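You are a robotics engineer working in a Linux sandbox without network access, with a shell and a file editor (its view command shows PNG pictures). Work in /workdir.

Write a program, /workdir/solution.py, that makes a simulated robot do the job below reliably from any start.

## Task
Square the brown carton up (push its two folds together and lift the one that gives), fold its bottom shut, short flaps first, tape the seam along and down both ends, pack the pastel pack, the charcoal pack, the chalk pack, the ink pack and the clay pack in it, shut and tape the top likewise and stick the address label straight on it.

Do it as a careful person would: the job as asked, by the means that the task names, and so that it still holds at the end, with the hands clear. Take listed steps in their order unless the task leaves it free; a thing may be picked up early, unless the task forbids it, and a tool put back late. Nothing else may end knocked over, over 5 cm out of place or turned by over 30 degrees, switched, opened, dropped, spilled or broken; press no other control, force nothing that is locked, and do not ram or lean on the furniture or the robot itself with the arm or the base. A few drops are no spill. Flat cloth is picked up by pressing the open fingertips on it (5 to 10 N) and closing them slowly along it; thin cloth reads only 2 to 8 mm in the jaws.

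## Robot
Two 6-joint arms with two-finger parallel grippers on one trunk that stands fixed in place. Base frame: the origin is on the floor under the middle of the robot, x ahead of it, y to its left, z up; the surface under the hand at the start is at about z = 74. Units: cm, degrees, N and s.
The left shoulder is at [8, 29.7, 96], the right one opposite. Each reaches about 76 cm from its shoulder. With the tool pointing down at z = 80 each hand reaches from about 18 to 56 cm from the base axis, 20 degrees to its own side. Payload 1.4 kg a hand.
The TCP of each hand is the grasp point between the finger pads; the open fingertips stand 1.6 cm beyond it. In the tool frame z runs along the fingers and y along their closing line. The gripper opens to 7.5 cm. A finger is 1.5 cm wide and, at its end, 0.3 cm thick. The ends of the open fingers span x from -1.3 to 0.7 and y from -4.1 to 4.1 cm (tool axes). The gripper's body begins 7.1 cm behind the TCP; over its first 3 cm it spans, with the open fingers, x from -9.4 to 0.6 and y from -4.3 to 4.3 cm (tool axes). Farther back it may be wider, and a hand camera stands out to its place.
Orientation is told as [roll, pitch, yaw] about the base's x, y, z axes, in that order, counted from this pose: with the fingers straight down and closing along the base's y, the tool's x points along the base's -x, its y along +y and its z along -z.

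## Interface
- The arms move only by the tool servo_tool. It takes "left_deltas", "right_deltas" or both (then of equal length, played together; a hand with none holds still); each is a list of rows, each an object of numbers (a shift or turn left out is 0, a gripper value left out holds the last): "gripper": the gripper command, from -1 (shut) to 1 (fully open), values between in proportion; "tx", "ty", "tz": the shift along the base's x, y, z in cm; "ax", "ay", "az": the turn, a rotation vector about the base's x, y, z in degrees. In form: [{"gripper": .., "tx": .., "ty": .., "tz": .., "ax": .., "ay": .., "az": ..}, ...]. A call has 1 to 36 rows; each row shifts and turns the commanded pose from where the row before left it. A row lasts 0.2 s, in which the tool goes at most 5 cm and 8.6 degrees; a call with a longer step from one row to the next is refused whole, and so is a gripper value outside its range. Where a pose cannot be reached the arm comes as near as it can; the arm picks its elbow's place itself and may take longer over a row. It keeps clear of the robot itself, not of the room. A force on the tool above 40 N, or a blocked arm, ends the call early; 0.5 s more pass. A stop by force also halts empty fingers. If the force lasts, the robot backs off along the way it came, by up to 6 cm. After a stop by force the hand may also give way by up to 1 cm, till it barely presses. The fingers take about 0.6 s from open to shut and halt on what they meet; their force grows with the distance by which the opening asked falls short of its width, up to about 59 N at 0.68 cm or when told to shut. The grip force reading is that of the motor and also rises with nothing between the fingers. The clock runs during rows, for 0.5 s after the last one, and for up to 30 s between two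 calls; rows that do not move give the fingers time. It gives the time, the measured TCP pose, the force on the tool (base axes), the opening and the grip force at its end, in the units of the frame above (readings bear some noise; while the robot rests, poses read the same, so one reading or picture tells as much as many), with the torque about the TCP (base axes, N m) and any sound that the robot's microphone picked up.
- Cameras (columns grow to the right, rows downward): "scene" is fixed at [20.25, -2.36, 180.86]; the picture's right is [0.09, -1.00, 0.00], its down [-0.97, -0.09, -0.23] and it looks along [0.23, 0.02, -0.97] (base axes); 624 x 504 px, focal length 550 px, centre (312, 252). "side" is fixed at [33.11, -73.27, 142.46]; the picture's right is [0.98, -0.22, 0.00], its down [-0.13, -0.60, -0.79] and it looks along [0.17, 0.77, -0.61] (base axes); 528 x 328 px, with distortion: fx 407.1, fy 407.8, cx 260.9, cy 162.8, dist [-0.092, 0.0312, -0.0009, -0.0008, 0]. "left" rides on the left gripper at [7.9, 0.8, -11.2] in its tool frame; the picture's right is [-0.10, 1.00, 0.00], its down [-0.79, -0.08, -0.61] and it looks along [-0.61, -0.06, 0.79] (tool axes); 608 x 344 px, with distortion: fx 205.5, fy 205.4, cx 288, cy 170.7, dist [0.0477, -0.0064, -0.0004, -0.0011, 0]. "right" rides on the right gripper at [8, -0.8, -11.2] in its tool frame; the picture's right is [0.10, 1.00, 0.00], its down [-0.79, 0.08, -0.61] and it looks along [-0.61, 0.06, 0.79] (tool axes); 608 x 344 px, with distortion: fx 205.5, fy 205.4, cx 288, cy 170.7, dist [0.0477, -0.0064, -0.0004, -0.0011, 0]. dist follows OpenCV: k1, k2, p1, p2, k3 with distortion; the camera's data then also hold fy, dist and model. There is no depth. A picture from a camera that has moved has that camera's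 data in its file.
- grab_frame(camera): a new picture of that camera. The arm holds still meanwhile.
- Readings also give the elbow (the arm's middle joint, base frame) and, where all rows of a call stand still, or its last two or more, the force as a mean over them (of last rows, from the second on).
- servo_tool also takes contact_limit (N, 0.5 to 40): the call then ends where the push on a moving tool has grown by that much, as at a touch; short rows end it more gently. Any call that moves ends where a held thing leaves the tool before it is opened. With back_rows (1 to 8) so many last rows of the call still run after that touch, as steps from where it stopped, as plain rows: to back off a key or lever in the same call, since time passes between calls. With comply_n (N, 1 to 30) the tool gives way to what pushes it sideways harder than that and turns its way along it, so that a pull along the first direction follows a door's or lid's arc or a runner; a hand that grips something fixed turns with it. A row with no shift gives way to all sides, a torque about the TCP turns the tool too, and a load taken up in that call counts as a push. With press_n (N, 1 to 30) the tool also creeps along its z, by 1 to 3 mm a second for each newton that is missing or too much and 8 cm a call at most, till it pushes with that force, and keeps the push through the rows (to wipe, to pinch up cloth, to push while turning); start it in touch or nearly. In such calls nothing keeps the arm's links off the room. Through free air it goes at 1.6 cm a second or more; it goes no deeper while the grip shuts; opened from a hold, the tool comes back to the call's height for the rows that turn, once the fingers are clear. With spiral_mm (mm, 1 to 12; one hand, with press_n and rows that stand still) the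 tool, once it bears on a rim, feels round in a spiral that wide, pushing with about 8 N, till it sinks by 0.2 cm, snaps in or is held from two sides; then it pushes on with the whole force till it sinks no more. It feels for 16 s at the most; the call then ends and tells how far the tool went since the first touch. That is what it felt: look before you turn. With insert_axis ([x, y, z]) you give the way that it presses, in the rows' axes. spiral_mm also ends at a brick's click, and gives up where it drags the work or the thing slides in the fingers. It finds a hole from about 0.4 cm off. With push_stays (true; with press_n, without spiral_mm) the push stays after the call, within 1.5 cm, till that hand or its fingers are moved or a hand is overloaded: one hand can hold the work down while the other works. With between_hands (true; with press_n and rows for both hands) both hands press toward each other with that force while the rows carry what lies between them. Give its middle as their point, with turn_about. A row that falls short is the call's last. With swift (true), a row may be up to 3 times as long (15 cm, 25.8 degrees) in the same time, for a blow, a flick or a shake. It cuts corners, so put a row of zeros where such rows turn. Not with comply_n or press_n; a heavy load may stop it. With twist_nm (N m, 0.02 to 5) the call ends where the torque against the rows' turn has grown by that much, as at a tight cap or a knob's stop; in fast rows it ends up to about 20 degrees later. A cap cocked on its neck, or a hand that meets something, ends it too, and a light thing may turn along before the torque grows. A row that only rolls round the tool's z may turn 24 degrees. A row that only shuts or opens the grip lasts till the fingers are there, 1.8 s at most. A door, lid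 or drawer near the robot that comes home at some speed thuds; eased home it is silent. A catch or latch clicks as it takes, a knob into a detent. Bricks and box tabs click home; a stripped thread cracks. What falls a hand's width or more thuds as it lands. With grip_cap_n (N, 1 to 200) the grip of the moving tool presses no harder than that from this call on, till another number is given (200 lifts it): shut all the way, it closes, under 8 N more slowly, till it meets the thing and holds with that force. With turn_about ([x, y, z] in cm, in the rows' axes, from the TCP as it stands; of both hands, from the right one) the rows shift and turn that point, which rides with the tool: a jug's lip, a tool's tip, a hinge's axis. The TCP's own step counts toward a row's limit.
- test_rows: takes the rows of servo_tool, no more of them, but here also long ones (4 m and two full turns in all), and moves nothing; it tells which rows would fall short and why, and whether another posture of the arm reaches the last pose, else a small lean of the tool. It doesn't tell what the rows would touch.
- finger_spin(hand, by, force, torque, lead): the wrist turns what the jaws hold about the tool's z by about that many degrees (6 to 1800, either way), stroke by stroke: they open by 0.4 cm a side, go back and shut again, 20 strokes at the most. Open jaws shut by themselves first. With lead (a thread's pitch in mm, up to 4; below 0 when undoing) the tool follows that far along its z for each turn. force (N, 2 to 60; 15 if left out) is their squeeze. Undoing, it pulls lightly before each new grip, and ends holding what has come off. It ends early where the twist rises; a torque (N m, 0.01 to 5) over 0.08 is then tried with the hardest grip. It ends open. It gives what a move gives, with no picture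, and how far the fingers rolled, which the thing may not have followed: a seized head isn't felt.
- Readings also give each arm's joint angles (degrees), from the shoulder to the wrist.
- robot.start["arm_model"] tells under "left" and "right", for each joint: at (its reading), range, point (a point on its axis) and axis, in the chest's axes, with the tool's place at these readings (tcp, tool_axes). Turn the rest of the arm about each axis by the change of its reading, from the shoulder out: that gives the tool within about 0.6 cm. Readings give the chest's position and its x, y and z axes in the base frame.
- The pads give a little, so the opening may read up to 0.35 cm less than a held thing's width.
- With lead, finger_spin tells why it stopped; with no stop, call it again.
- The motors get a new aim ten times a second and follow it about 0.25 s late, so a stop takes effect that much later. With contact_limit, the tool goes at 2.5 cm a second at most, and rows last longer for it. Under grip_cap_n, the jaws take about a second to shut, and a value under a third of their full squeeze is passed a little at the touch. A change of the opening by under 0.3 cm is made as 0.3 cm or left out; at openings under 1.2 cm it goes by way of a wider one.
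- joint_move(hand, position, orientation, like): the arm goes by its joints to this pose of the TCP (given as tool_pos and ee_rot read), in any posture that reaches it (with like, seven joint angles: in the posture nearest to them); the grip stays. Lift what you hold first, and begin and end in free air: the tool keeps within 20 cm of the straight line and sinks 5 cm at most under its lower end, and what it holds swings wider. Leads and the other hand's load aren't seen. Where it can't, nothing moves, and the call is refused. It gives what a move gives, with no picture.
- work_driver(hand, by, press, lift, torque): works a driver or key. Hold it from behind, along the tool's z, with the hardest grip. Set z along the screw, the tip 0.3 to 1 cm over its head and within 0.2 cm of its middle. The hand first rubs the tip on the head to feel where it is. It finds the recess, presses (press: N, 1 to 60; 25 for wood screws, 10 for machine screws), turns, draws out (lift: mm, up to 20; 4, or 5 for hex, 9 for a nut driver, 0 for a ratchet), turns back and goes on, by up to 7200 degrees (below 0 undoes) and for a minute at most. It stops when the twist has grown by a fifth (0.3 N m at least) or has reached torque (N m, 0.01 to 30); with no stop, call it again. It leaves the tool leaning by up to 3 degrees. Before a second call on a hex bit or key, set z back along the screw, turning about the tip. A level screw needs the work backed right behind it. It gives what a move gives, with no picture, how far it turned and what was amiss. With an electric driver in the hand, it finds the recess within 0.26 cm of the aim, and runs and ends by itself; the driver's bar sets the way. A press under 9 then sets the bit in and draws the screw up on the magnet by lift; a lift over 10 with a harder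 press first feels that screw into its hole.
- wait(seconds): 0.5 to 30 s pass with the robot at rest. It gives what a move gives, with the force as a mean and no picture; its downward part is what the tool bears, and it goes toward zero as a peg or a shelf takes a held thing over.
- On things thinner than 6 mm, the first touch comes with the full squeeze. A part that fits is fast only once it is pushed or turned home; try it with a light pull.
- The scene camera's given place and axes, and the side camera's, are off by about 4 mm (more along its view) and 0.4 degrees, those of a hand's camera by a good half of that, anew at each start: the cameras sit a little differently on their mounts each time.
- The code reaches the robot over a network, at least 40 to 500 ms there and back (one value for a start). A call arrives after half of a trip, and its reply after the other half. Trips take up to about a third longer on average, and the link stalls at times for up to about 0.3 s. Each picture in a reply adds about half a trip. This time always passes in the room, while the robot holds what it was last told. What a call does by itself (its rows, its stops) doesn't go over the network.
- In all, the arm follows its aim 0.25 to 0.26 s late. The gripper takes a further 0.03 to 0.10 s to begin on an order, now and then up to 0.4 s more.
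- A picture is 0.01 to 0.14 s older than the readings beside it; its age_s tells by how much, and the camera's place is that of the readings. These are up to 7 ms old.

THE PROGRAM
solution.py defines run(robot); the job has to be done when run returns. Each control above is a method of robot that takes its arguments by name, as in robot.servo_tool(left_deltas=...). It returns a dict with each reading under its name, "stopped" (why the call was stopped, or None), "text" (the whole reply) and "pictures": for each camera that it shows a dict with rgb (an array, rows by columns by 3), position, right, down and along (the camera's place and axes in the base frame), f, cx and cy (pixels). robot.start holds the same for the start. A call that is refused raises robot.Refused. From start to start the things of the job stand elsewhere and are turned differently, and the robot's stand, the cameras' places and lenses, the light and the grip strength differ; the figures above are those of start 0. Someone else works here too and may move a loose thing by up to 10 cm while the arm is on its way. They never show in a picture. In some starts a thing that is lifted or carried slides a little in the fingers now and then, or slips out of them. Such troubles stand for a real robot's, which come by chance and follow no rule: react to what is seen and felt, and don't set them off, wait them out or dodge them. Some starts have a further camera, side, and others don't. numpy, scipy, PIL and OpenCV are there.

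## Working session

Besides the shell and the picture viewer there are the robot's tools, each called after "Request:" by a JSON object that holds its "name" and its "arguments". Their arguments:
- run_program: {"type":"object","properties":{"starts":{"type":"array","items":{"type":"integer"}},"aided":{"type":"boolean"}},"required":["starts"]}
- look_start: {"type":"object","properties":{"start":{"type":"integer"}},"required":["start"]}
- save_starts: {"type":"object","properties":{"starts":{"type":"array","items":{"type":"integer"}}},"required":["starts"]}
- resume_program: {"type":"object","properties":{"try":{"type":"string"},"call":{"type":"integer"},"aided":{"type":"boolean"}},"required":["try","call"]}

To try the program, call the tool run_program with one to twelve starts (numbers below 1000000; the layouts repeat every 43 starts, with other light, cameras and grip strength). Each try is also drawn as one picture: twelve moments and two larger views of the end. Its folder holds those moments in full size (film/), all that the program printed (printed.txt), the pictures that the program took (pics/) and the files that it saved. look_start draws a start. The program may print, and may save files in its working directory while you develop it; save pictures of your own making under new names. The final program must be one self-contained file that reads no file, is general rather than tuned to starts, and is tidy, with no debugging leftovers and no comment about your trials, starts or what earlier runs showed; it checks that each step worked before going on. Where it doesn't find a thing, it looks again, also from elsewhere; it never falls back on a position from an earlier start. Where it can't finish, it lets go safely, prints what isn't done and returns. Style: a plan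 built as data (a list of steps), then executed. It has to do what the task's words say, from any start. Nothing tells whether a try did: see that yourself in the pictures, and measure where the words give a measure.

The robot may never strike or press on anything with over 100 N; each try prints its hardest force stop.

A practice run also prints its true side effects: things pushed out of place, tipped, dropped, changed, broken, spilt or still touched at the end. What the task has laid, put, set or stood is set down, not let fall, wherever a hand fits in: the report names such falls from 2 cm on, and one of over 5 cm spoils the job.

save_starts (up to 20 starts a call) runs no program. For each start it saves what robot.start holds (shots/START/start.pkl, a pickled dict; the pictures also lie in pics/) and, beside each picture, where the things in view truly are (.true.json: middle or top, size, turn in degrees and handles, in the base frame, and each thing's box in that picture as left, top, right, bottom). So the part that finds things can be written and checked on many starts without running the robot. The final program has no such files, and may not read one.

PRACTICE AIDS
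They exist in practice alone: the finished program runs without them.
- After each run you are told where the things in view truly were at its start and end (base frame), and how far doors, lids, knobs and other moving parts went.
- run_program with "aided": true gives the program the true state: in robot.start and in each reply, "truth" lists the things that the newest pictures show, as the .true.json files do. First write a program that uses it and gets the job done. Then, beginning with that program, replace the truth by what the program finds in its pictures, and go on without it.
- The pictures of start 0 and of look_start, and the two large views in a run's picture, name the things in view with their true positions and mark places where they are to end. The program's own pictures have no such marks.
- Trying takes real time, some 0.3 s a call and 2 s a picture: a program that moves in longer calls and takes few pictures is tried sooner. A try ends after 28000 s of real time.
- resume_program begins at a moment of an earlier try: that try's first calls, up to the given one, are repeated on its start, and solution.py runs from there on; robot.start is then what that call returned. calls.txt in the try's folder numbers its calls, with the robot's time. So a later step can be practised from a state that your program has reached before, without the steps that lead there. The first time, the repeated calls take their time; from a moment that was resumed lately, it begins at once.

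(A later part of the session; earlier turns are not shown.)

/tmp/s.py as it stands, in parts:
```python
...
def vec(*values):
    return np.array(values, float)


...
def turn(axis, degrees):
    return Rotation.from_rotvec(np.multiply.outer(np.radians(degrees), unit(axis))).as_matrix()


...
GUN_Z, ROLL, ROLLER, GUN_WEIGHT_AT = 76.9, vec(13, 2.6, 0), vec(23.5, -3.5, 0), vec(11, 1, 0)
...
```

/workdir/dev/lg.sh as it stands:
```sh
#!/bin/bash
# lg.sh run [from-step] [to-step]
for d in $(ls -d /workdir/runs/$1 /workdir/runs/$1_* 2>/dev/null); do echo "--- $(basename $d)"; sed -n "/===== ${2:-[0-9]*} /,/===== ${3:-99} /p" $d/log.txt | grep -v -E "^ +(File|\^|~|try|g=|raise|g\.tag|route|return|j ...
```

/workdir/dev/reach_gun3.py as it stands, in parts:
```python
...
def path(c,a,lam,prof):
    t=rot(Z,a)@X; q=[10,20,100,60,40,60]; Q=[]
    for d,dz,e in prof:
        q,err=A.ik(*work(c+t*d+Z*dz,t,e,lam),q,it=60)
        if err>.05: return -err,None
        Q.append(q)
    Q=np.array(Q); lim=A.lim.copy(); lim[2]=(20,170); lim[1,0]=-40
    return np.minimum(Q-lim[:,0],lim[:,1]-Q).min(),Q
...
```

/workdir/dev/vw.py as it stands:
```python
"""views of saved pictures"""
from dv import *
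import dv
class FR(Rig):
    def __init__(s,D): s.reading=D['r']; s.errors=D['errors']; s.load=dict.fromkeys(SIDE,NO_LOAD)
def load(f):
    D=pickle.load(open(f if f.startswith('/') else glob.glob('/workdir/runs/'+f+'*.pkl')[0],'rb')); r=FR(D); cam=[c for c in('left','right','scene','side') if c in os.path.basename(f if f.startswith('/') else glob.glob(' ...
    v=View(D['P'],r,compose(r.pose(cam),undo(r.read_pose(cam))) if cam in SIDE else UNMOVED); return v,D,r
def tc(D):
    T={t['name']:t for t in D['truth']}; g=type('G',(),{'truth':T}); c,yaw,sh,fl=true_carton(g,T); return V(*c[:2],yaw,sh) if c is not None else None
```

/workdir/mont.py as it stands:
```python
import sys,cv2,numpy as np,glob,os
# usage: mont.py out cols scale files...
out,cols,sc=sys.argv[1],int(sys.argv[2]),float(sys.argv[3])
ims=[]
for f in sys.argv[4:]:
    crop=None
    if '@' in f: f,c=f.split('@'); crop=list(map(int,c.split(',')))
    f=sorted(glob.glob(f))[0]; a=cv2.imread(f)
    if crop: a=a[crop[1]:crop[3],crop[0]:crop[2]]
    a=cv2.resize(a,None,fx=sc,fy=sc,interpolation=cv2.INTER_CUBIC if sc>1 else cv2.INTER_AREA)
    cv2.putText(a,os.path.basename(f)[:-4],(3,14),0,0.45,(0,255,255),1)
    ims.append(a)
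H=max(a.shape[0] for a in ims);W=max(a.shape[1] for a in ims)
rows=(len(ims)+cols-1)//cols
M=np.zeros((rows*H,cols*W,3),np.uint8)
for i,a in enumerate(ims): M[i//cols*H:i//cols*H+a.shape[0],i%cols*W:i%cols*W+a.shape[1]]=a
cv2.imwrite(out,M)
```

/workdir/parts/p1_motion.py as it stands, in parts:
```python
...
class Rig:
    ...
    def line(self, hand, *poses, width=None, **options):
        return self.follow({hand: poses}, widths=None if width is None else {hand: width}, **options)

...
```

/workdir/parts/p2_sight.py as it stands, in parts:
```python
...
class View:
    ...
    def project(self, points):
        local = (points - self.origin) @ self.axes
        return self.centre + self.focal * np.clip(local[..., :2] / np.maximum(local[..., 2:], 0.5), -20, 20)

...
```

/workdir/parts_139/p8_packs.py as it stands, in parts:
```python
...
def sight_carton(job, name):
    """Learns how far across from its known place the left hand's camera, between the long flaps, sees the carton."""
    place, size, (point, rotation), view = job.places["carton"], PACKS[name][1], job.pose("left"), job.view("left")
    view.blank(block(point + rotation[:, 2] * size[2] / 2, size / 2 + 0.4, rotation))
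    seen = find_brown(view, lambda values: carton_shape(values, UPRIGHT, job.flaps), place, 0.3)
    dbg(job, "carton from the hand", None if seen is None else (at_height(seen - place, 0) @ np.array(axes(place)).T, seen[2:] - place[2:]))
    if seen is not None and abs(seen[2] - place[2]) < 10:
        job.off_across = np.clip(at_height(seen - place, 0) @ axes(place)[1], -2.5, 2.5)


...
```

View /workdir/v/m.png

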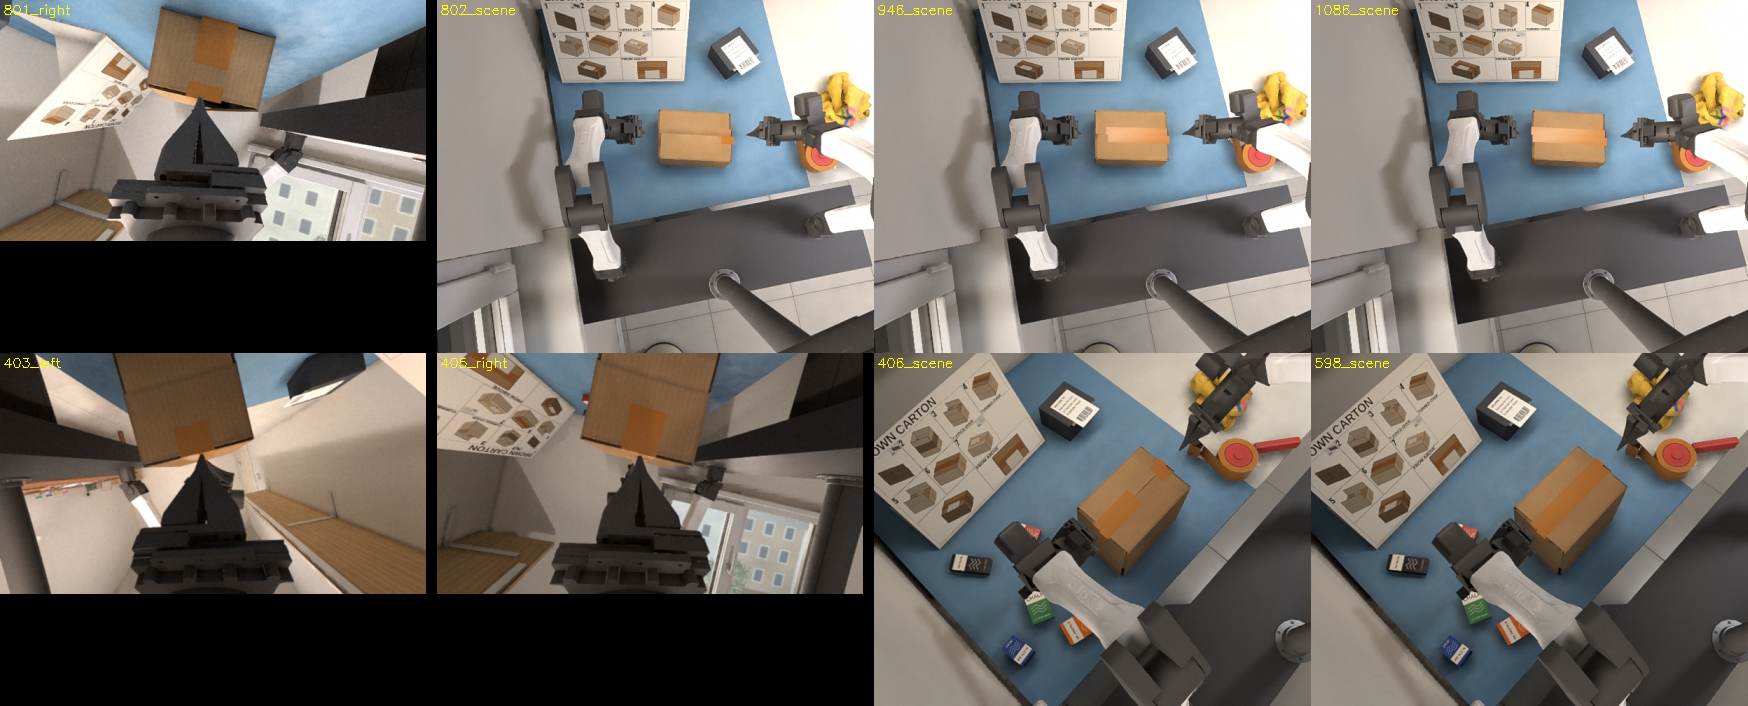

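```bash
cd /workdir; bash dev/lg.sh 139_start108 12 13 | grep -E "roller|SOUND|sight" | cut -c1-150
```

```text
[283 t468] sight -1.3 -0.7 
[285 t472] roller [-15.5 3.5 76. ] [-15.3 2.3 0.3] 0 None | true [-14.4 2. -1.5 77.2] F [-4.5 -1. -8.3]
[288 t474] roller [-16. -2.5 76. ] [-14.8 -3.6 0.4] 0.9 None | true [-14.6 -3.9 -1.1 77.9] F [1.4 -0.4 -2.5]
[290 t475] roller [-15.7 -2.5 76. ] [-15. -3.4 0.7] 1.3 None | true [-14.4 -3.9 -1.1 78.4] F [0.5 0.2 -1.6]
[292 t477] roller [-15.5 -5.3 76. ] [-14.6 -6.7 0.5] 1.2 None | true [-14.4 -7.1 -1.2 78.4] F [2.9 0.2 -3.2]
[294 t480] roller [-12.6 -5.3 76. 7. ] [-12. -7.8 0.7] 1.4 None | true [-12.2 -8.2 -1.3 78.6] F [10.6 -3.3 -3.4]
[296 t482] roller [-12. -5.8 76. 6. 3. ] [-12.1 -6.9 1. ] 0.5 None | true [-12.4 -7.4 -1.2 77.2] F [8.7 -3. -4.2]
[298 t483] roller [-12. -4.6 76. 6. 3. ] [-12.1 -6.8 1. ] 0.5 None | true [-12.4 -7.3 -1.2 77.2] F [6.1 -2.7 -7.8]
[300 t485] roller [-12. -3.4 76. 6. 3. ] [-12.1 -4.8 1.6] 0.5 None | true [-12.5 -5.4 -0.6 76.2] F [5.1 -3.2 -7.3]
 SOUND [301] heard: rip
[302 t486] roller [-12. -2.2 76. 6. 3. ] [-12.1 -3.7 1.5] -0.2 None | true [-12.5 -4.1 -0.6 75.7] F [5.6 -3.3 -7.1]
 SOUND [303] heard: rip
[304 t487] roller [-12. -1. 75.6 6. 3. ] [-12.1 -2.4 1.4] -0.5 None | true [-12.4 -3. -0.8 76.2] F [5.8 -3.6 -7. ]
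 SOUND [305] heard: rip
[306 t489] roller [-12. 0.2 74. 6. 3. ] [-12.1 -1.2 1.3] -0.5 None | true [-12.4 -1.7 -0.8 75. ] F [5.6 -3.9 -6.6]
[308 t490] roller [-12. 1.4 72.5 4.5 3. ] [-12.2 0.2 1.5] -0.5 None | true [-12.1 0.3 -0.2 72.8] F [3.4 -2.3 -6.4]
 SOUND [309] heard: rip
[310 t492] roller [-12. 2.6 71. 4.5 3. ] [-7.3 1.7 2.4] -0.6 None | true [-7.1 1.1 1. 77.6] F [-0.3 -1.2 -5.3]
[312 t495] roller [-10. 1.2 69. 0. -5. ] [-9.4 1.4 1.4] -0.6 None | true [-9.4 1.2 -0.1 70.1] F [1.1 0.1 5. ]
[314 t496] roller [-8.2 1.2 69. 0.5 -5. ] [-9. 1.4 1.5] -0.6 None | true [-9.2 1.2 -0.2 68.1] F [2.9 0.8 4.4]
[316 t498] roller [-6.4 1.2 69. 0.5 -5. ] [-7.5 1.4 1.4] -0.7 None | true [-7.6 1.1 -0.5 67.5] F [2.9 0.5 4.1]
 SOUND [317] heard: rip
[318 t499] roller [-4.6 1.2 69. 0.5 -5. ] [-5.8 1.4 1.4] -0.6 None | true [-5.9 1.1 -0.4 67.5] F [3.3 1. 4.1]
 SOUND [321] heard: rip, rip
[322 t507] roller [-1. 1.2 62. 0.5 -5. ] [-1.3 1.4 1.7] -0.6 None | true [-1.4 1.2 -0.2 62.2] F [1.3 0.9 4. ]
[323 t507] sight -1.2 -1.2 
 SOUND [324] heard: rip
[325 t510] roller [2.5 1.2 55. 0.5 -5. ] [2.5 1.3 1.5] -0.8 None | true [2.1 1.1 -0.2 55. ] F [1.5 1.3 4.5]
[326 t510] sight -1.5 -1.2 
 SOUND [327] heard: rip
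[328 t513] roller [6. 1.2 48. 0.5 -5. ] [6.4 1.2 1. ] -0.8 None | true [5.8 1.2 -0.7 48.5] F [0.4 -0.1 2.7]
[329 t513] sight -1.7 -1.3 
[334 t524] roller [7. 1.2 38. 0. -5. ] [6.8 1.1 1. ] -0.2 None | true [6.1 1.1 -0.4 37.3] F [-1. -0.4 3.1]
[336 t526] roller [7.8 1.2 38. 0. -5. ] [6.9 1.1 1. ] 0.4 None | true [6.2 1.2 -0.6 36. ] F [1.1 -2.6 2.3]
[338 t527] roller [8.6 1.2 38. 0. -5. ] [7.2 1. 1. ] 0.7 None | true [6.6 1.1 -0.6 35.7] F [0.4 -3.6 1.3]
 SOUND [339] heard: rip
[340 t528] roller [9.4 1.2 38. 0. -5. ] [7.9 1. 1.2] 0.9 None | true [7.3 1. -0.4 35.5] F [1.9 -3.3 1.4]
[342 t530] roller [10.2 1.2 38. 0. -5. ] [8.8 1. 1.2] 0.8 None | true [8.2 1.1 -0.2 35.2] F [1.8 -3.4 1.6]
 SOUND [343] heard: rip
[344 t531] roller [11. 1.2 38. 0. -5. ] [9.6 1. 1.2] 0.8 None | true [9. 1. -0.3 35.5] F [0.5 -3. 0.9]
[346 t532] roller [11.8 1.2 38. 0. -5. ] [10.3 1. 1.2] 0.8 None | true [9.6 1.1 -0.2 34.7] F [1.7 -3.7 0.7]
[348 t534] roller [12.6 1.2 38. 0. -5. ] [11.5 1. 1.3] 0.7 None | true [11.1 0.9 -0.1 36.1] F [-0.9 -2.8 1.2]
[350 t535] roller [13.4 1.2 38. 0. -5. ] [14.1 -1.6 1.2] 0.6 None | true [13.9 -2.5 0.1 40. ] F [-0.4 -1.1 -4.4]
[352 t537] roller [13.1 0.4 38. ] [14. -1.3 1.9] 0.6 None | true [13.8 -1.6 1. 39.2] F [-0.1 2.8 -2.6]
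[354 t539] roller [12.4 -1. 38. -4. ] [12.6 -2.2 1.1] -0.0 None | true [12.7 -2.7 0.1 38.1] F [-4.3 4.5 -3.4]
 SOUND [355] heard: rip
[356 t541] roller [12.4 -1. 38. -9. ] [10.5 -1.9 0.2] 0.3 None | true [10.7 -2.2 -0.6 35.6] F [-5. 4.8 -4.4]
[358 t542] roller [12.4 -2.4 38. -10. ] [9.3 -2. -0.1] 1.5 None | true [9.1 -2.1 -1.3 33.4] F [-4.6 1.7 -2.9]
[360 t544] roller [12.4 -4.1 38. -10. ] [8.9 -3.3 -0.2] 1.5 None | true [9.1 -3.6 -1.1 33.6] F [-5.5 2.4 -3. ]
 SOUND [361] heard: rip
[362 t545] roller [12.4 -5.7 38. -10. ] [8.9 -4.8 -0.2] 1.5 None | true [9.1 -5.1 -1. 33.6] F [-6.7 2.1 -1.8]
 SOUND [363] heard: snap
[364 t548] roller [12.4 -5.5 55. -7. ] [9. -6.1 0.1] 1.5 None | true [9.5 -6.5 -1.1 49. ] F [-5.8 2.5 -4.1]
[366 t550] roller [14. -5. 57.] [13. -7.6 0.6] 1.5 None | true [13. -8.3 -0.7 56. ] F [0.6 0. -5.4]
[373 t560] roller [9.5 11. 52. ] [10.1 9. 2.3] 1.7 None | true [13.8 8.5 2.2 53.5] F [-0.4 -1. -6.6]
```

```bash
cd /workdir; ls runs/140_start91/film runs/140_start90/film; awk '$1>540' runs/140_start91/calls.txt | awk '{printf "%s:%s:%s ",$1,$2,substr($4,1,1)}'; echo; ls runs/140_start91/pics/*.png | sort -t/ -k4 -n | tail -14 | xargs -n1 basename | tr '\n' ' '; echo; awk '$1>280 && $1<330' runs/140_start90/calls.txt | awk '{printf "%s:%s:%s ",$1,$2,substr($4,1,1)}'; echo; ls runs/140_start90/pics/*.png | sort -t/ -k4 -n | tail -36 | xargs -n1 basename | tr '\n' ' '; grep -h "roller \[7. 1.2 38" runs/139_*/log.txt | awk '{print $10}' | tr '\n' ' '
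```

```text
runs/140_start90/film:
00_0s.png
01_69s.png
02_124s.png
03_224s.png
04_350s.png
05_393s.png
06_465s.png
07_534s.png
08_574s.png
09_592s.png
10_610s.png
11_644s.png

runs/140_start91/film:
00_0s.png
01_213s.png
02_434s.png
03_601s.png
04_718s.png
05_796s.png
06_852s.png
07_929s.png
08_967s.png
09_1070s.png
10_1142s.png
11_1233s.png
541:1014.6:s 542:1017.0:s 543:1017.9:s 544:1019.1:s 545:1021.8:s 546:1023.8:s 547:1025.5:s 548:1027.7:s 549:1029.1:s 550:1030.3:s 551:1031.7:s 552:1032.9:s 553:1034.0:s 554:1035.2:s 555:1036.4:s 556:1037.4:s 557:1038.4:s 558:1039.4:s 559:1040.4:s 560:1041.4:s 561:1042.3:s 562:1043.3:s 563:1044.3:s 564:1045.3:s 565:1046.3:s 566:1047.3:s 567:1048.2:s 568:1049.2:s 569:1050.2:s 570:1053.2:s 571:1054.2:s 572:1056.0:s 573:1057.8:s 574:1059.6:s 575:1060.5:j 576:1062.9:s 577:1068.3:s 578:1069.4:j 579:1069.6:g 580:1075.8:s 581:1076.1:g 582:1078.5:s 583:1080.5:s 584:1084.2:s 585:1088.0:s 586:1089.2:s 587:1091.6:s 588:1092.8:s 589:1094.0:s 590:1095.2:s 591:1096.3:s 592:1097.6:s 593:1098.6:s 594:1099.5:s 595:1100.5:s 596:1101.5:s 597:1102.5:s 598:1103.5:s 599:1104.4:s 600:1105.5:s 601:1106.5:s 602:1107.5:s 603:1108.5:s 604:1109.5:s 605:1110.5:s 606:1111.5:s 607:1112.5:s 608:1113.5:s 609:1114.5:s 610:1115.5:s 611:1116.5:s 612:1119.5:s 613:1120.5:s 614:1122.3:s 615:1124.0:s 616:1125.8:s 617:1126.8:j 618:1129.2:s 619:1130.2:j 620:1135.5:s 621:1135.8:g 622:1142.0:s 623:1142.3:g 624:1144.8:s 625:1146.0:s 626:1147.9:s 627:1151.7:s 628:1155.6:s 629:1156.8:s 630:1159.1:s 631:1160.5:s 632:1161.6:s 633:1162.8:s 634:1164.0:s 635:1165.2:s 636:1166.2:s 637:1167.2:s 638:1168.2:s 639:1169.2:s 640:1170.2:s 641:1171.2:s 642:1172.2:s 643:1173.2:s 644:1174.2:s 645:1175.2:s 646:1176.2:s 647:1177.2:s 648:1178.2:s 649:1179.2:s 650:1180.2:s 651:1181.2:s 652:1182.2:s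 653:1183.2:s 654:1184.3:s 655:1187.3:s 656:1188.4:s 657:1190.1:s 658:1191.9:s 659:1193.7:s 660:1194.8:j 661:1197.2:s 662:1198.2:j 663:1203.6:s 664:1203.9:g 665:1209.0:s 666:1209.3:g 667:1211.1:s 668:1212.2:s 669:1213.9:s 670:1215.1:s 671:1217.1:s 672:1219.3:s 673:1221.9:s 674:1223.5:s 675:1225.7:s 676:1227.5:s 677:1228.8:s 678:1232.0:s 679:1232.3:g 
533_left.png 538_left.png 541_scene.png 552_scene.png 553_scene.png 554_scene.png 556_scene.png 618_scene.png 620_scene.png 661_scene.png 663_scene.png 705_scene.png 707_right.png 720_scene.png 
281:511.8:s 282:513.0:s 283:514.7:s 284:522.2:s 285:522.4:g 286:526.3:s 287:526.5:g 288:531.4:s 289:533.6:s 290:533.8:g 291:535.7:s 292:536.7:s 293:538.0:s 294:539.7:s 295:543.8:s 296:543.9:g 297:547.1:s 298:547.2:g 299:548.1:g 300:551.2:s 301:556.7:s 302:556.9:g 303:557.6:g 304:561.3:s 305:561.5:g 306:563.8:s 307:564.0:g 308:566.8:s 309:567.0:g 310:568.3:s 311:569.9:s 312:570.8:j 313:573.5:s 314:573.6:g 315:574.5:g 316:575.1:g 317:575.7:g 318:579.6:s 319:579.8:g 320:582.2:s 321:582.3:g 322:585.1:s 323:585.3:g 324:586.6:s 325:588.3:s 326:589.2:j 327:591.8:s 328:592.0:g 329:592.7:g 
317_scene.png 319_scene.png 322_scene.png 328_scene.png 330_scene.png 331_scene.png 334_scene.png 335_side.png 337_right.png 339_right.png 341_right.png 346_scene.png 347_scene.png 348_scene.png 349_side.png 351_right.png 353_right.png 355_right.png 360_scene.png 361_scene.png 362_side.png 364_right.png 366_right.png 368_right.png 373_scene.png 374_scene.png 375_side.png 377_right.png 379_right.png 381_right.png 386_scene.png 387_scene.png 388_side.png 390_right.png 392_right.png 394_right.png 
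```

```bash
cd /workdir; P=runs/140_start91/pics; Q=runs/140_start90/pics; python3 mont.py v/m.png 3 1 $P/554_scene.png $P/618_scene.png $P/720_scene.png $Q/328_scene.png $Q/335_side.png $Q/339_right.png
```

```text
(no output)
```

View /workdir/v/m.png

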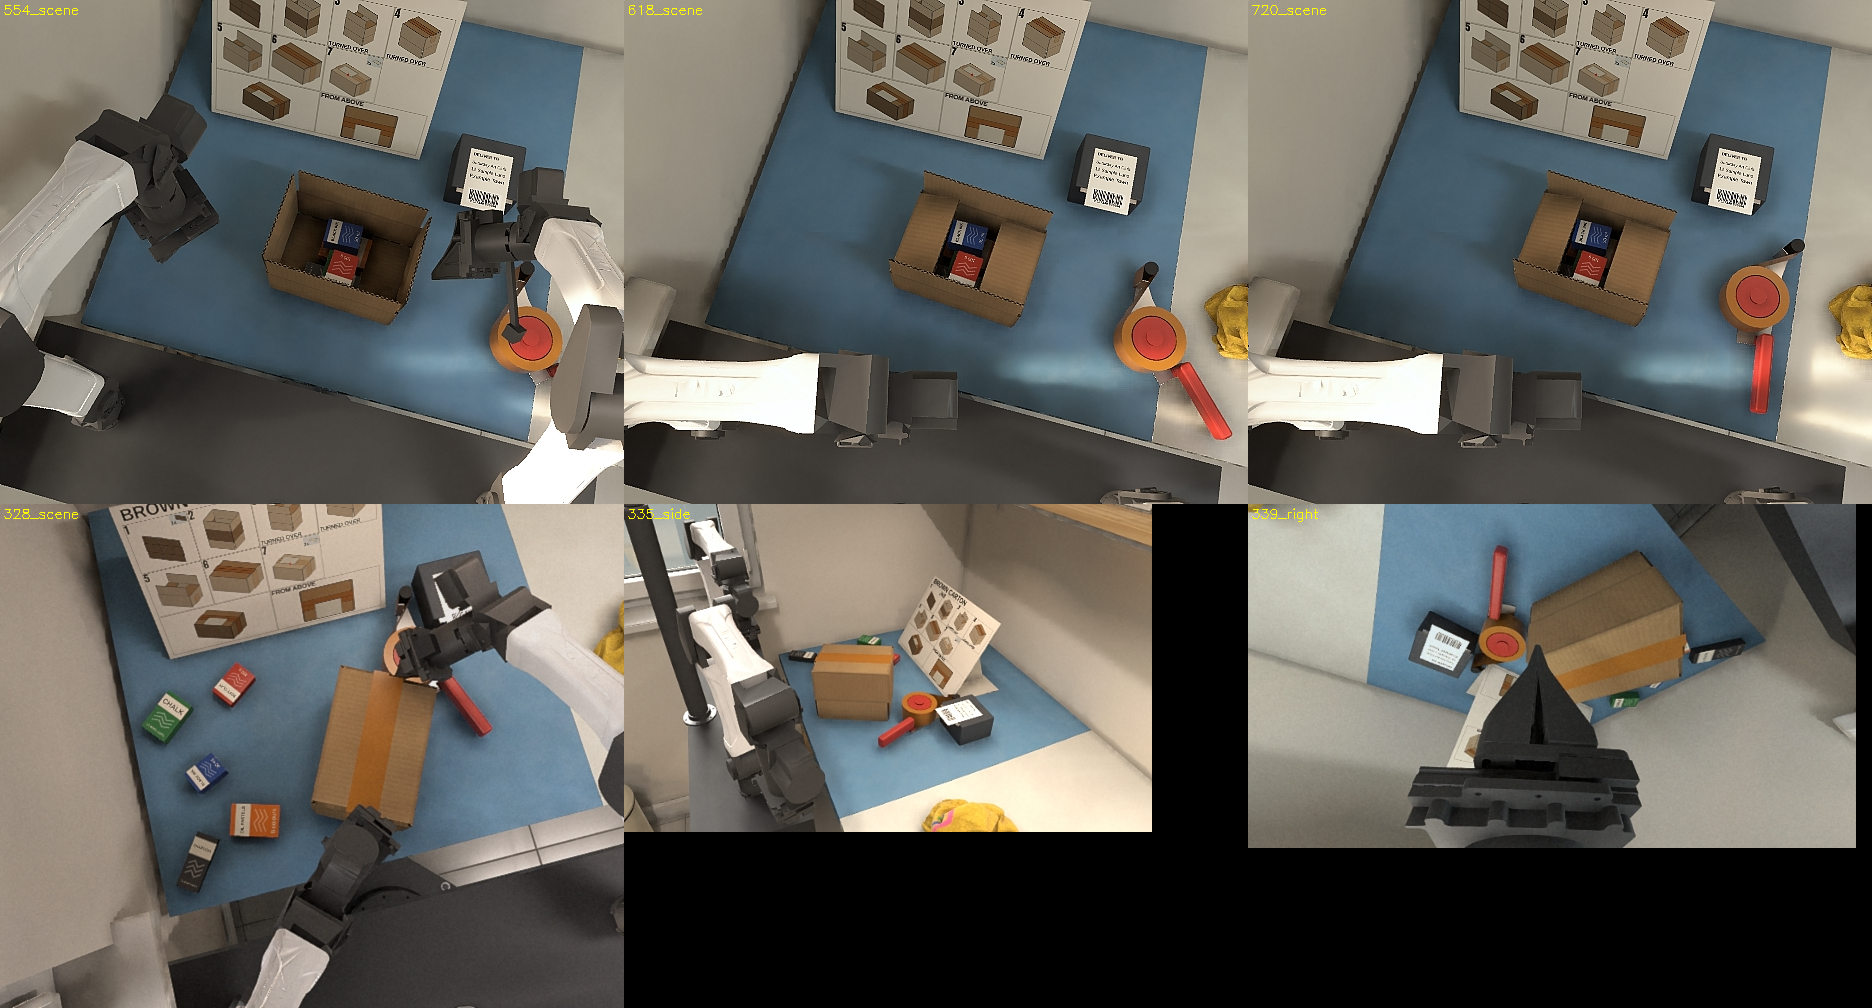

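```bash
cd /workdir; for d in runs/139_start* runs/138_start* runs/137_start*; do bash dev/lg.sh ${d#runs/} 18 20 2>/dev/null | grep -E "seized ink|from the hand|stowed ink|berth ink|berth clay" | sed -E 's/^\[[0-9]+ t[0-9]+\] //; s/ z \[.*yaw/ yaw/; s/ tilt.*//; s/carton from the hand/H/; s/stowed ink .*\| /st /; s/seized ink [0-9.]+ ([-0-9.]+).*/off \1/' | tr '\n' ';' | cut -c1-210; echo; done
```

```text
off 0.1;H [[-0.9 -0.2], [-1.3 -0.5]] ;st s 1.0 b 4.2 yaw -1;berth ink [0.9 3.7] | s 1.0 b 4.0 yaw 0;berth clay [1.2 -0.8] | s 0.2 b -3.8 yaw 89;

off 0.3;H [[-0.4 -0.6], [-1.7 -0. ]] ;st s 0.5 b 4.2 yaw 1;berth ink [0.5 3.9] | s 0.7 b 4.1 yaw -1;berth clay None | s 0.2 b -3.9 yaw -90;

off 0.4;H [[-0.2 0. ], [0. 3.1]] ;st s 0.6 b 4.3 yaw 0;berth ink [1. 4.1] | s 1.0 b 4.3 yaw 1;berth clay None | s 0.1 b -3.9 yaw -90;

off 0.3;H [[0. -0.5], [-1.4 -1. ]] ;st s 0.5 b 4.2 yaw 1;berth ink [0.5 3.8] | s 0.6 b 3.9 yaw 3;berth clay [0.1 -3.9] | s 0.0 b -4.0 yaw -90;

off 0.2;H [[-0.4 -0.3], [0.4 0.8]] ;st s -0.2 b 4.4 yaw 0;berth ink [-0. 3.8] | s 0.0 b 3.9 yaw 0;berth clay [-0.3 -2.3] | s 0.4 b -4.0 yaw -90;

off 0.1;H [[-0.3 -0. ], [-0.2 1. ]] ;st s 0.1 b 4.1 yaw -1;berth ink [0.2 3.9] | s 0.3 b 3.8 yaw 1;berth clay [-0.3 -2.2] | s 0.6 b -3.7 yaw -90;

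off 0.1;H [[1.7 -4.9], [-22.6 0.5]] ;st s 0.4 b 4.2 yaw -1;berth ink [0.3 3.8] | s 0.5 b 4.0 yaw 1;berth clay [-0.3 -2.2] | s -0.3 b -2.0 yaw -86;

off 0.0;H [[0.8 0.3], [-0.5 -1.6]] ;st s -0.3 b 4.1 yaw 2;berth ink [-0.5 3.9] | s -0.4 b 3.9 yaw 1;berth clay [0.1 -3.5] | s -0.2 b -3.4 yaw -89;

off 0.1;H [[0.8 -2. ], [-12.5 -0.5]] ;st s 0.7 b 4.1 yaw 0;berth ink [1.1 3.7] | s 1.0 b 3.9 yaw 4;berth clay [-0. -4.] | s -0.0 b -3.8 yaw -89;

off 0.0;H [[-0.6 -0. ], [0.4 -0.7]] ;st s 0.4 b 4.2 yaw 0;berth ink [0.4 3.9] | s 0.5 b 3.9 yaw 0;berth clay [-0. -3.6] | s 0.1 b -3.8 yaw 89;

off -0.2;H [[-1.2 -0.3], [-5.4 1. ]] ;st s 0.1 b 3.9 yaw 1;berth ink [0.1 3.7] | s 0.2 b 3.9 yaw 2;berth clay [0.1 -4.1] | s 0.1 b -4.0 yaw -90;

off 0;H [[-0.4 -0.6], [-2.2 1.4]] ;st s 0.6 b 4.0 yaw 0;berth ink [0.9 3.7] | s 1.0 b 3.8 yaw 3;berth clay [0.2 -4. ] | s 0.2 b -3.9 yaw -90;

off 0;H [[0.5 -0.6], [0.4 0.3]] ;st s -1.2 b 3.9 yaw 0;berth ink None | s -0.9 b 3.8 yaw 2;berth clay None | s 0.2 b -3.9 yaw -90;

off -0.1;H [[-0.6 -0.5], [-3. -1.7]] ;st s -0.1 b 4.0 yaw 1;berth ink None | s -0.2 b 4.0 yaw 0;berth clay None | s -0.7 b -3.9 yaw -89;

off 0.1;H [[-0.2 -0.3], [-0.3 2. ]] ;st s 0.7 b 4.2 yaw 1;berth ink None | s 1.2 b 3.8 yaw 5;berth clay None | s 0.0 b -3.7 yaw -90;

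off -0.3;H [[0.7 -0.1], [1.1 0. ]] ;st s 0.5 b 4.2 yaw -1;berth ink None | s 0.8 b 3.9 yaw 0;berth clay None | s 0.3 b -3.7 yaw -90;


off 0.3;H [[-0.1 -1.8], [-10.4 -3.2]] ;st s -0.0 b 4.2 yaw 0;berth ink None | s 0.1 b 4.1 yaw -1;berth clay None | s -0.4 b -3.9 yaw 88;



off 0.0;H [[-0.7 -0.2], [-2.6 -1. ]] ;st s -0.1 b 3.8 yaw 0;berth ink None | s -0.2 b 3.8 yaw -1;berth clay None | s -0.3 b -3.4 yaw -90;

off -0.3;H [[2.8 -3.3], [-28.7 0.1]] ;st s 0.1 b 4.5 yaw 0;berth ink None | s 0.2 b 4.0 yaw 2;berth clay None | s -0.1 b -3.5 yaw -89;

off 0.3;H [[-0.4 -0.3], [-0.8 1.2]] ;st s 0.4 b 4.1 yaw 0;berth ink None | s 0.8 b 3.8 yaw 3;berth clay None | s -0.1 b -3.8 yaw -90;

off -0.2;berth ink None | s 32.5 b -0.6 yaw 66;off -0.3;H [[0.8 -1.4], [-13. -0.7]] ;st s 0.3 b 4.2 yaw -1;berth ink None | s 0.4 b 3.8 yaw 0;berth clay None | s 0.1 b -3.8 yaw 89;

off -0.2;H [[3.8 -1.1], [-0.1 0.4]] ;st s 0.1 b 0.4 yaw 0;st s 0.7 b -2.1 yaw -1;st s 0.1 b -2.0 yaw 1;st s 0.7 b 2.2 yaw 1;off -0.0;H [[2.9 -1.3], [0.5 0.8]] ;st s -0.7 b 2.6 yaw -1;st s 0.2 b 0.6 yaw -1;st s 

off 0;H [[0.6 -0.4], [1.2 -0.4]] ;st s -0.4 b 3.9 yaw -1;st s -0.8 b 1.8 yaw -2;st s -0.7 b 1.0 yaw -2;berth ink [-0.2 1.9] | s -0.6 b 1.4 yaw -1;berth clay [-0.1 -3.9] | s -0.1 b -3.8 yaw -90;

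off 0.2;H [[-0.3 -0.6], [1.6 -0.5]] ;st s 0.1 b 3.4 yaw 0;berth ink [0. 3.7] | s 0.0 b 3.6 yaw 1;berth clay [-0. -2.7] | s -0.2 b -3.0 yaw 88;

off 0.0;H [[3.7 0.4], [1.3 1.8]] ;st s -0.1 b 4.6 yaw 0;st s 0.0 b 1.9 yaw -1;st s -0.4 b 0.3 yaw -2;berth ink [0.1 0.8] | s -0.4 b 0.3 yaw -2;berth clay None | s 0.3 b -4.2 yaw -90;

off 0.0;H [[1.5 -0.2], [-0.4 -0.6]] ;st s -0.1 b 1.6 yaw -1;st s 0.1 b -0.5 yaw -1;st s 0.0 b -1.3 yaw -1;berth ink [0.4 -0.5] | s -0.4 b -0.4 yaw 4;berth clay None | s 0.1 b -4.3 yaw -90;

off 0.2;H [[2.2 -0.1], [-1. -3.3]] ;st s -0.2 b 5.0 yaw 0;st s 0.1 b 0.3 yaw -1;berth ink [-0.6 -1. ] | s 0.3 b -0.1 yaw 4;berth clay [0.3 -3.8] | s -0.1 b -6.3 yaw -90;

off 0.1;H [[-1. -0.], [-1.4 -2.6]] ;st s -0.1 b 3.8 yaw 1;st s -0.8 b 1.6 yaw 1;st s -0.6 b 1.0 yaw 1;berth ink [-0.6 2.5] | s -0.5 b 1.4 yaw 1;berth clay [-0.1 -0.9] | s -0.2 b -3.6 yaw -90;

off -0.6;H [[2.3 0.2], [-0. -2.5]] ;st s -0.3 b 4.0 yaw 0;berth ink [-0.3 4. ] | s -0.4 b 3.9 yaw 0;berth clay [0. -4.] | s -0.2 b -4.0 yaw -90;

off 0.2;H [[-1.2 -0.4], [1.8 -2.7]] ;st s 0.4 b 3.7 yaw 1;berth ink [0.3 3.7] | s 0.4 b 3.9 yaw 0;berth clay None | s -0.2 b -4.0 yaw -89;

off -0.0;H [[-1.3 0.8], [-1.1 -4.4]] ;st s 0.3 b 1.7 yaw 0;st s 0.2 b -0.0 yaw 0;st s 0.0 b -0.4 yaw 0;berth ink [0.4 0.5] | s 0.0 b -0.2 yaw 0;berth clay None | s 0.0 b -4.0 yaw -89;

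off 0;H [[-0.5 -0.5], [-0.1 -0.3]] ;st s 0.0 b 1.2 yaw 0;st s -0.1 b -0.6 yaw 0;st s -0.1 b -1.2 yaw 0;st s 0.2 b 3.8 yaw 0;off 0;H [[-0.6 -0.4], [0.4 -1.4]] ;st s -0.2 b 1.5 yaw -1;st s -0.7 b -0.5 yaw 0;st s 
```

```bash
cd /workdir; cat > dev/berth.py <<'EOF'
import re,glob,numpy as np
R=[]
for f in sorted(glob.glob('/workdir/runs/13[89]_*/log.txt')):
    t=open(f).read(); row=[];s=''
    for n in('pastel','charcoal','chalk','ink','clay'):
        m=re.findall(r'berth %s (None|\[.*?\]) \| s ([-\d.]+) b ([-\d.]+)'%n,t); o=re.findall(r'seized %s [\d.]+ ([-\d.]+)'%n,t)
        if m: s+=' %s off %4s seen %-12s true %5s|'%(n[:3],o[-1],m[-1][0],m[-1][1]); row.append(float(m[-1][1]))
    if len(row)==5: print(f[14:25],s[:230]); R.append(row)
R=np.array(R); print(R.mean(0),R.std(0)); print(np.corrcoef(R.T).round(2))
EOF
python3 dev/berth.py
```

```text
138_start62  pas off  0.2 seen None         true   0.2| cha off  0.1 seen None         true   0.9| cha off -0.3 seen None         true   0.3| ink off    0 seen None         true  -0.9| cla off -0.0 seen None         true   0.2|
138_start63  pas off  0.3 seen None         true   0.7| cha off  0.2 seen None         true  -1.2| cha off  0.4 seen None         true  -0.7| ink off -0.1 seen None         true  -0.2| cla off  0.1 seen None         true  -0.7|
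138_start65  pas off -0.2 seen None         true   0.3| cha off -0.3 seen None         true   0.3| cha off  0.2 seen None         true  -0.3| ink off  0.1 seen None         true   1.2| cla off  0.1 seen None         true   0.0|
138_start66  pas off  0.0 seen None         true   0.6| cha off -0.3 seen None         true   0.0| cha off  0.1 seen None         true   0.3| ink off -0.3 seen None         true   0.8| cla off  0.1 seen None         true   0.3|
138_start68  pas off -0.2 seen None         true   0.3| cha off    0 seen None         true  -0.8| cha off -0.1 seen None         true  -0.1| ink off  0.3 seen None         true   0.1| cla off  0.2 seen None         true  -0.4|
138_start72  pas off -0.5 seen None         true  -0.0| cha off -1.4 seen None         true  -0.5| cha off -0.1 seen None         true  -0.1| ink off  0.0 seen None         true  -0.2| cla off -0.5 seen None         true  -0.3|
138_start74  pas off  0.3 seen None         true   0.3| cha off -0.9 seen None         true   0.6| cha off -0.2 seen None         true   0.0| ink off -0.3 seen None         true   0.2| cla off  0.1 seen None         true  -0.1|
138_start75  pas off -0.0 seen None         true   0.4| cha off -0.2 seen None         true   1.0| cha off  0.1 seen None         true   0.4| ink off  0.3 seen None         true   0.8| cla off    0 seen None         true  -0.1|
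138_start76  pas off    0 seen None         true   0.2| cha off -0.3 seen None         true   1.2| cha off -0.0 seen None         true   0.2| ink off -0.3 seen None         true   0.4| cla off  0.2 seen None         true   0.1|
139_start10  pas off  0.4 seen [0.8 2.1]    true   1.1| cha off  0.1 seen None         true   1.3| cha off  0.2 seen [ 1.2 -1.4]  true   0.0| ink off  0.1 seen [0.9 3.7]    true   1.0| cla off -0.5 seen [ 1.2 -0.8]  true   0.2|
139_start10  pas off -0.3 seen None         true   0.3| cha off -0.0 seen [ 0.8 -3.1]  true   1.0| cha off -0.2 seen [ 0.3 -3.3]  true   0.3| ink off  0.3 seen [0.5 3.9]    true   0.7| cla off  0.1 seen None         true   0.2|
139_start11  pas off -0.6 seen [0.4 2.7]    true   0.3| cha off -0.7 seen None         true   0.9| cha off  0.4 seen [-0.1 -3. ]  true  -0.3| ink off  0.4 seen [1.  4.1]    true   1.0| cla off  0.3 seen None         true   0.1|
139_start11  pas off  0.3 seen [0.3 2.6]    true   0.9| cha off -0.6 seen [ 1.2 -3.9]  true   1.0| cha off  0.0 seen [-0.  -3.2]  true  -0.0| ink off  0.3 seen [0.5 3.8]    true   0.6| cla off  0.2 seen [ 0.1 -3.9]  true   0.0|
139_start45  pas off -0.1 seen [0.4 2.6]    true   0.4| cha off    0 seen None         true   0.8| cha off -0.0 seen [-0.3  0.9]  true   0.2| ink off  0.2 seen [-0.   3.8]  true   0.0| cla off  0.3 seen [-0.3 -2.3]  true   0.4|
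139_start46  pas off -0.4 seen [0.  2.6]    true   0.0| cha off  0.2 seen None         true   0.2| cha off -0.3 seen None         true   0.2| ink off  0.1 seen [0.2 3.9]    true   0.3| cla off  0.1 seen [-0.3 -2.2]  true   0.6|
139_start50  pas off  0.1 seen None         true   0.5| cha off -0.3 seen [-1.  -2.6]  true  -1.1| cha off -0.0 seen [-1.2 -3.4]  true  -1.1| ink off  0.1 seen [0.3 3.8]    true   0.5| cla off -0.6 seen [-0.3 -2.2]  true  -0.3|
139_start59  pas off -0.0 seen [0.2 3. ]    true   0.1| cha off -0.1 seen [ 0.5 -3.6]  true   0.0| cha off -0.2 seen [ 0.2 -3.1]  true   0.1| ink off  0.0 seen [-0.5  3.9]  true  -0.4| cla off  0.0 seen [ 0.1 -3.5]  true  -0.2|
139_start73  pas off -0.8 seen [0.2 2.8]    true   0.1| cha off -0.4 seen [ 1.5 -2.8]  true   1.2| cha off -0.1 seen [-0.3 -3.4]  true  -0.2| ink off  0.1 seen [1.1 3.7]    true   1.0| cla off    0 seen [-0. -4.]    true  -0.0|
139_start77  pas off  0.0 seen [0.2 2.6]    true   0.4| cha off  0.1 seen [ 0.8 -3.7]  true   1.1| cha off -0.2 seen [ 0.1 -3.3]  true   0.2| ink off  0.0 seen [0.4 3.9]    true   0.5| cla off -0.5 seen [-0.  -3.6]  true   0.1|
139_start81  pas off  0.2 seen [0.4 3.4]    true   0.1| cha off -0.1 seen [ 0.1 -3.4]  true   0.2| cha off -0.3 seen [ 0.2 -3.1]  true   0.3| ink off -0.2 seen [0.1 3.7]    true   0.2| cla off  0.4 seen [ 0.1 -4.1]  true   0.1|
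139_start82  pas off    0 seen [0.6 2.6]    true   0.6| cha off -0.1 seen [ 0.5 -3.2]  true   0.8| cha off -0.2 seen [-0.1 -3.2]  true  -0.1| ink off    0 seen [0.9 3.7]    true   1.0| cla off    0 seen [ 0.2 -4. ]  true   0.2|
[ 0.37142857  0.42380952 -0.01904762  0.40952381  0.01904762] [0.27799085 0.7552387  0.3540501  0.53175788 0.28388302]
[[ 1.    0.1  -0.22  0.35 -0.07]
 [ 0.1   1.    0.6   0.38  0.64]
 [-0.22  0.6   1.   -0.11  0.6 ]
 [ 0.35  0.38 -0.11  1.    0.26]
 [-0.07  0.64  0.6   0.26  1.  ]]
```

```bash
cd /workdir; cat > dev/g1.py <<'EOF'
from vw import *
for run,n in (('137_start7',294),('138_start71',298),('139_start73',821)):
    fs=[f for f in sorted(glob.glob('/workdir/runs/%s/p*_*.pkl'%run))]
    out=[]
    for f in fs[-70:]:
        D=pickle.load(open(f,'rb'))
        if n<=D['n']<=n+10:
            out.append(os.path.basename(f)); G=[t for t in D['truth'] or [] if 'gun' in t['name']]
            if G: g=G[0]
    print(run,out); print(g)
EOF
cd dev; OMP_NUM_THREADS=1 python3 g1.py
```

```text
137_start7 ['p048_s12_scene.pkl', 'p049_s12_scene.pkl', 'p050_s12_side.pkl', 'p051_s12_right.pkl', 'p052_s12_right.pkl', 'p053_s12_right.pkl']
{'name': 'red tape gun', 'centre': [42.7, -37.4, 76.7], 'size': [30.7, 12.5, 5.8], 'yaw': 168.0, 'tilt': 175, 'foot_top_z': [72.6, 80.9], 'handles': [[51.4, -41.1, 76.1]]}
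138_start71 ['p051_s12_scene.pkl', 'p052_s12_scene.pkl', 'p053_s12_side.pkl', 'p054_s12_right.pkl', 'p055_s12_right.pkl', 'p056_s12_right.pkl']
{'name': 'red tape gun', 'centre': [42.7, -37.4, 76.7], 'size': [30.7, 12.5, 5.8], 'yaw': 168.0, 'tilt': 175, 'foot_top_z': [72.6, 80.9], 'handles': [[51.4, -41.1, 76.1]]}
139_start73 ['p139_s24_scene.pkl', 'p140_s24_scene.pkl', 'p141_s24_side.pkl', 'p142_s24_right.pkl', 'p143_s24_right.pkl', 'p144_s24_right.pkl']
{'name': 'red tape gun', 'centre': [53.5, -17.5, 80.5], 'size': [30.7, 12.5, 5.8], 'yaw': 178.0, 'tilt': 90, 'foot_top_z': [73.3, 87.7], 'handles': [[62.7, -17.9, 82.9]]}
```

```bash
cd /workdir; python3 mont.py v/m.png 3 1 runs/137_start7/p049_s12_scene.png runs/138_start71/p052_s12_scene.png runs/139_start73/p140_s24_scene.png runs/137_start7/p052_s12_right.png runs/138_start71/p055_s12_right.png runs/139_start73/p141_s24_side.png
```

```text
(no output)
```

View /workdir/v/m.png

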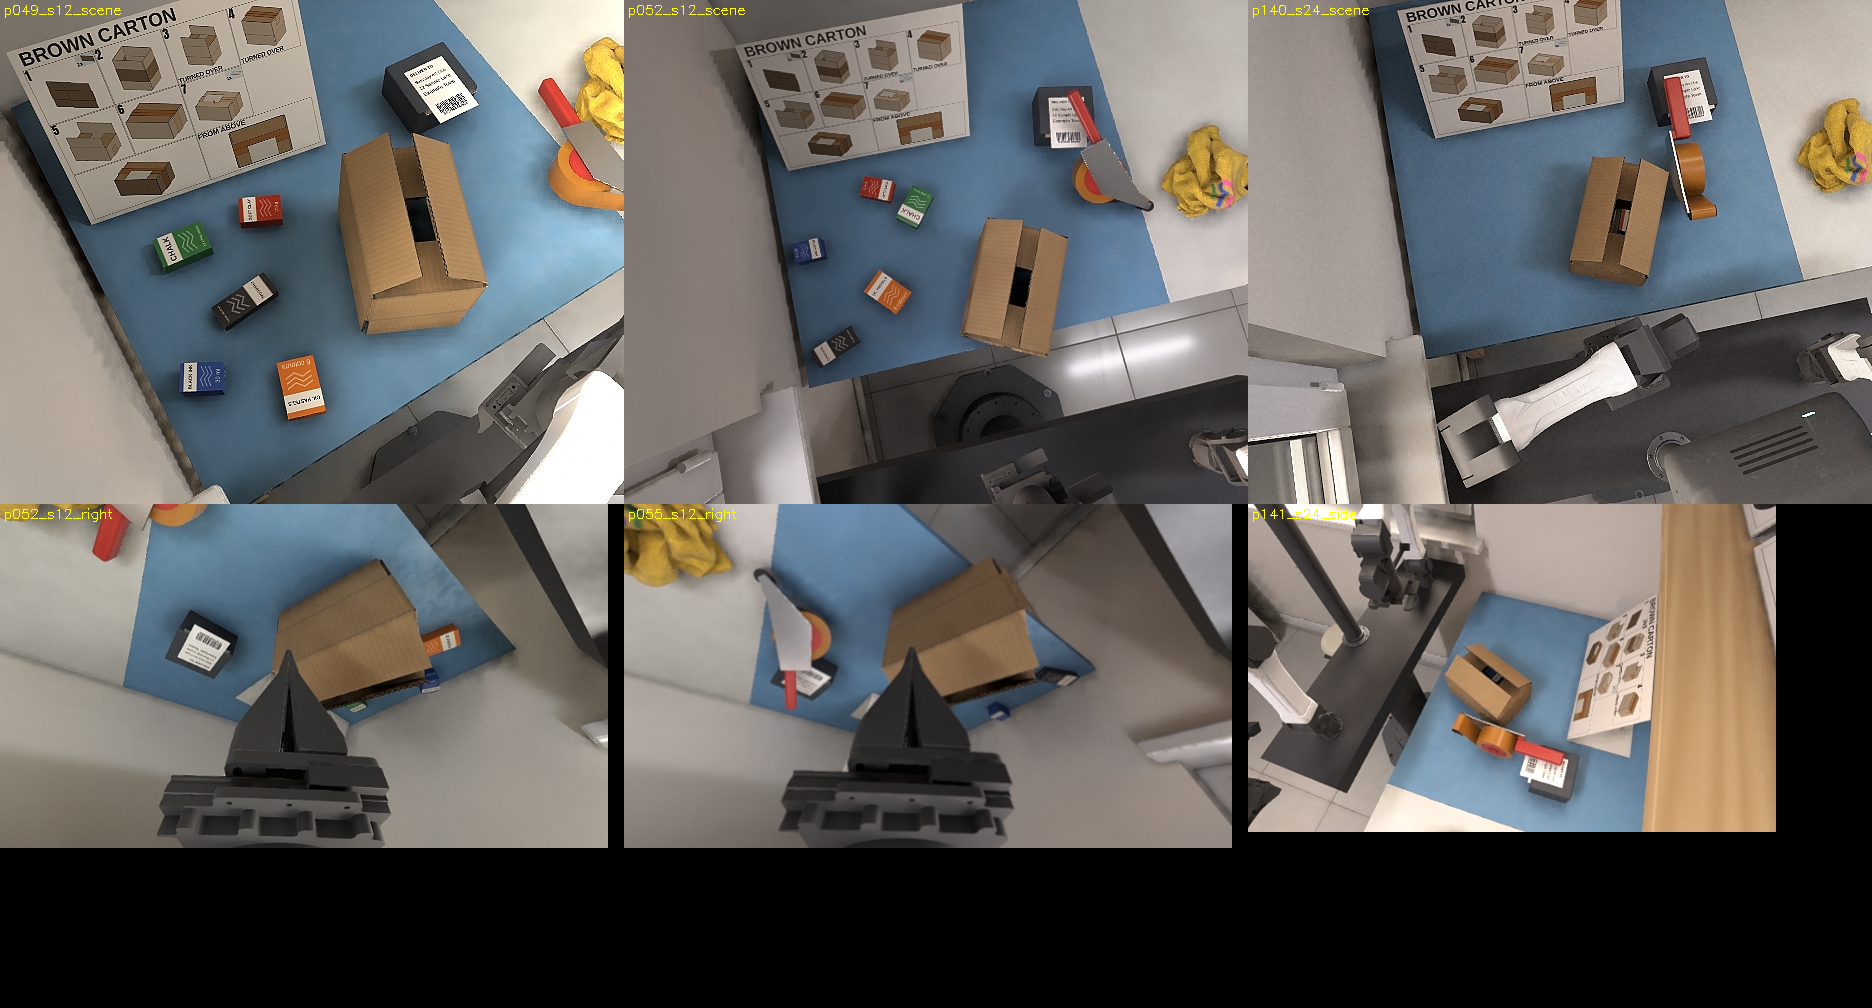

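```bash
cd /workdir/dev; cat > g2.py <<'EOF'
from vw import *
ims=[]
def gp(place):
    x,y,yaw,up,pitch,roll=np.r_[place,0,0,0][:6]
    return vec(x,y,GUN_Z+up),turn(Z,yaw)@turn(Y,pitch)@turn(X,roll)
for f,pl,z in (('137_start7/p049',(51.4,-41.1,168,-0.8,-4,180),-2.8),('137_start7/p051',(51.4,-41.1,168,-0.8,-4,180),-2.8),('137_start7/p050',(51.4,-41.1,168,-0.8,-4,180),-2.8)):
    v,D,r=load(f); p,R=gp(pl)
    gx,gy=np.meshgrid(np.arange(-10,30,.05),np.arange(10,-8,-.05))
    px=v.project(p+np.stack([gx,gy,z+0*gx],-1)@R.T).astype(np.float32)
    im=cv2.remap(v.rgb,px[...,0],px[...,1],cv2.INTER_LINEAR)[:,:,::-1].copy()
    pal=np.array([(200,120,60),(128,128,128),(60,100,140),(0,140,255),(0,255,255),(0,0,255),(0,200,0),(255,0,0),(30,30,30),(255,255,255),(255,0,255)],np.uint8)
    cm=pal[cv2.remap(v.colours,px[...,0],px[...,1],cv2.INTER_NEAREST)]
    for x in range(-10,30,5): cv2.line(im,((x+10)*20,0),((x+10)*20,360),(0,255,0),1)
    for y in range(-5,10,5): cv2.line(im,(0,(10-y)*20),(800,(10-y)*20),(0,255,0),1)
    ims.append(np.hstack([im,cm]))
cv2.imwrite('/workdir/v/m.png',np.vstack(ims))
EOF
OMP_NUM_THREADS=1 python3 g2.py
```

```text
(no output)
```

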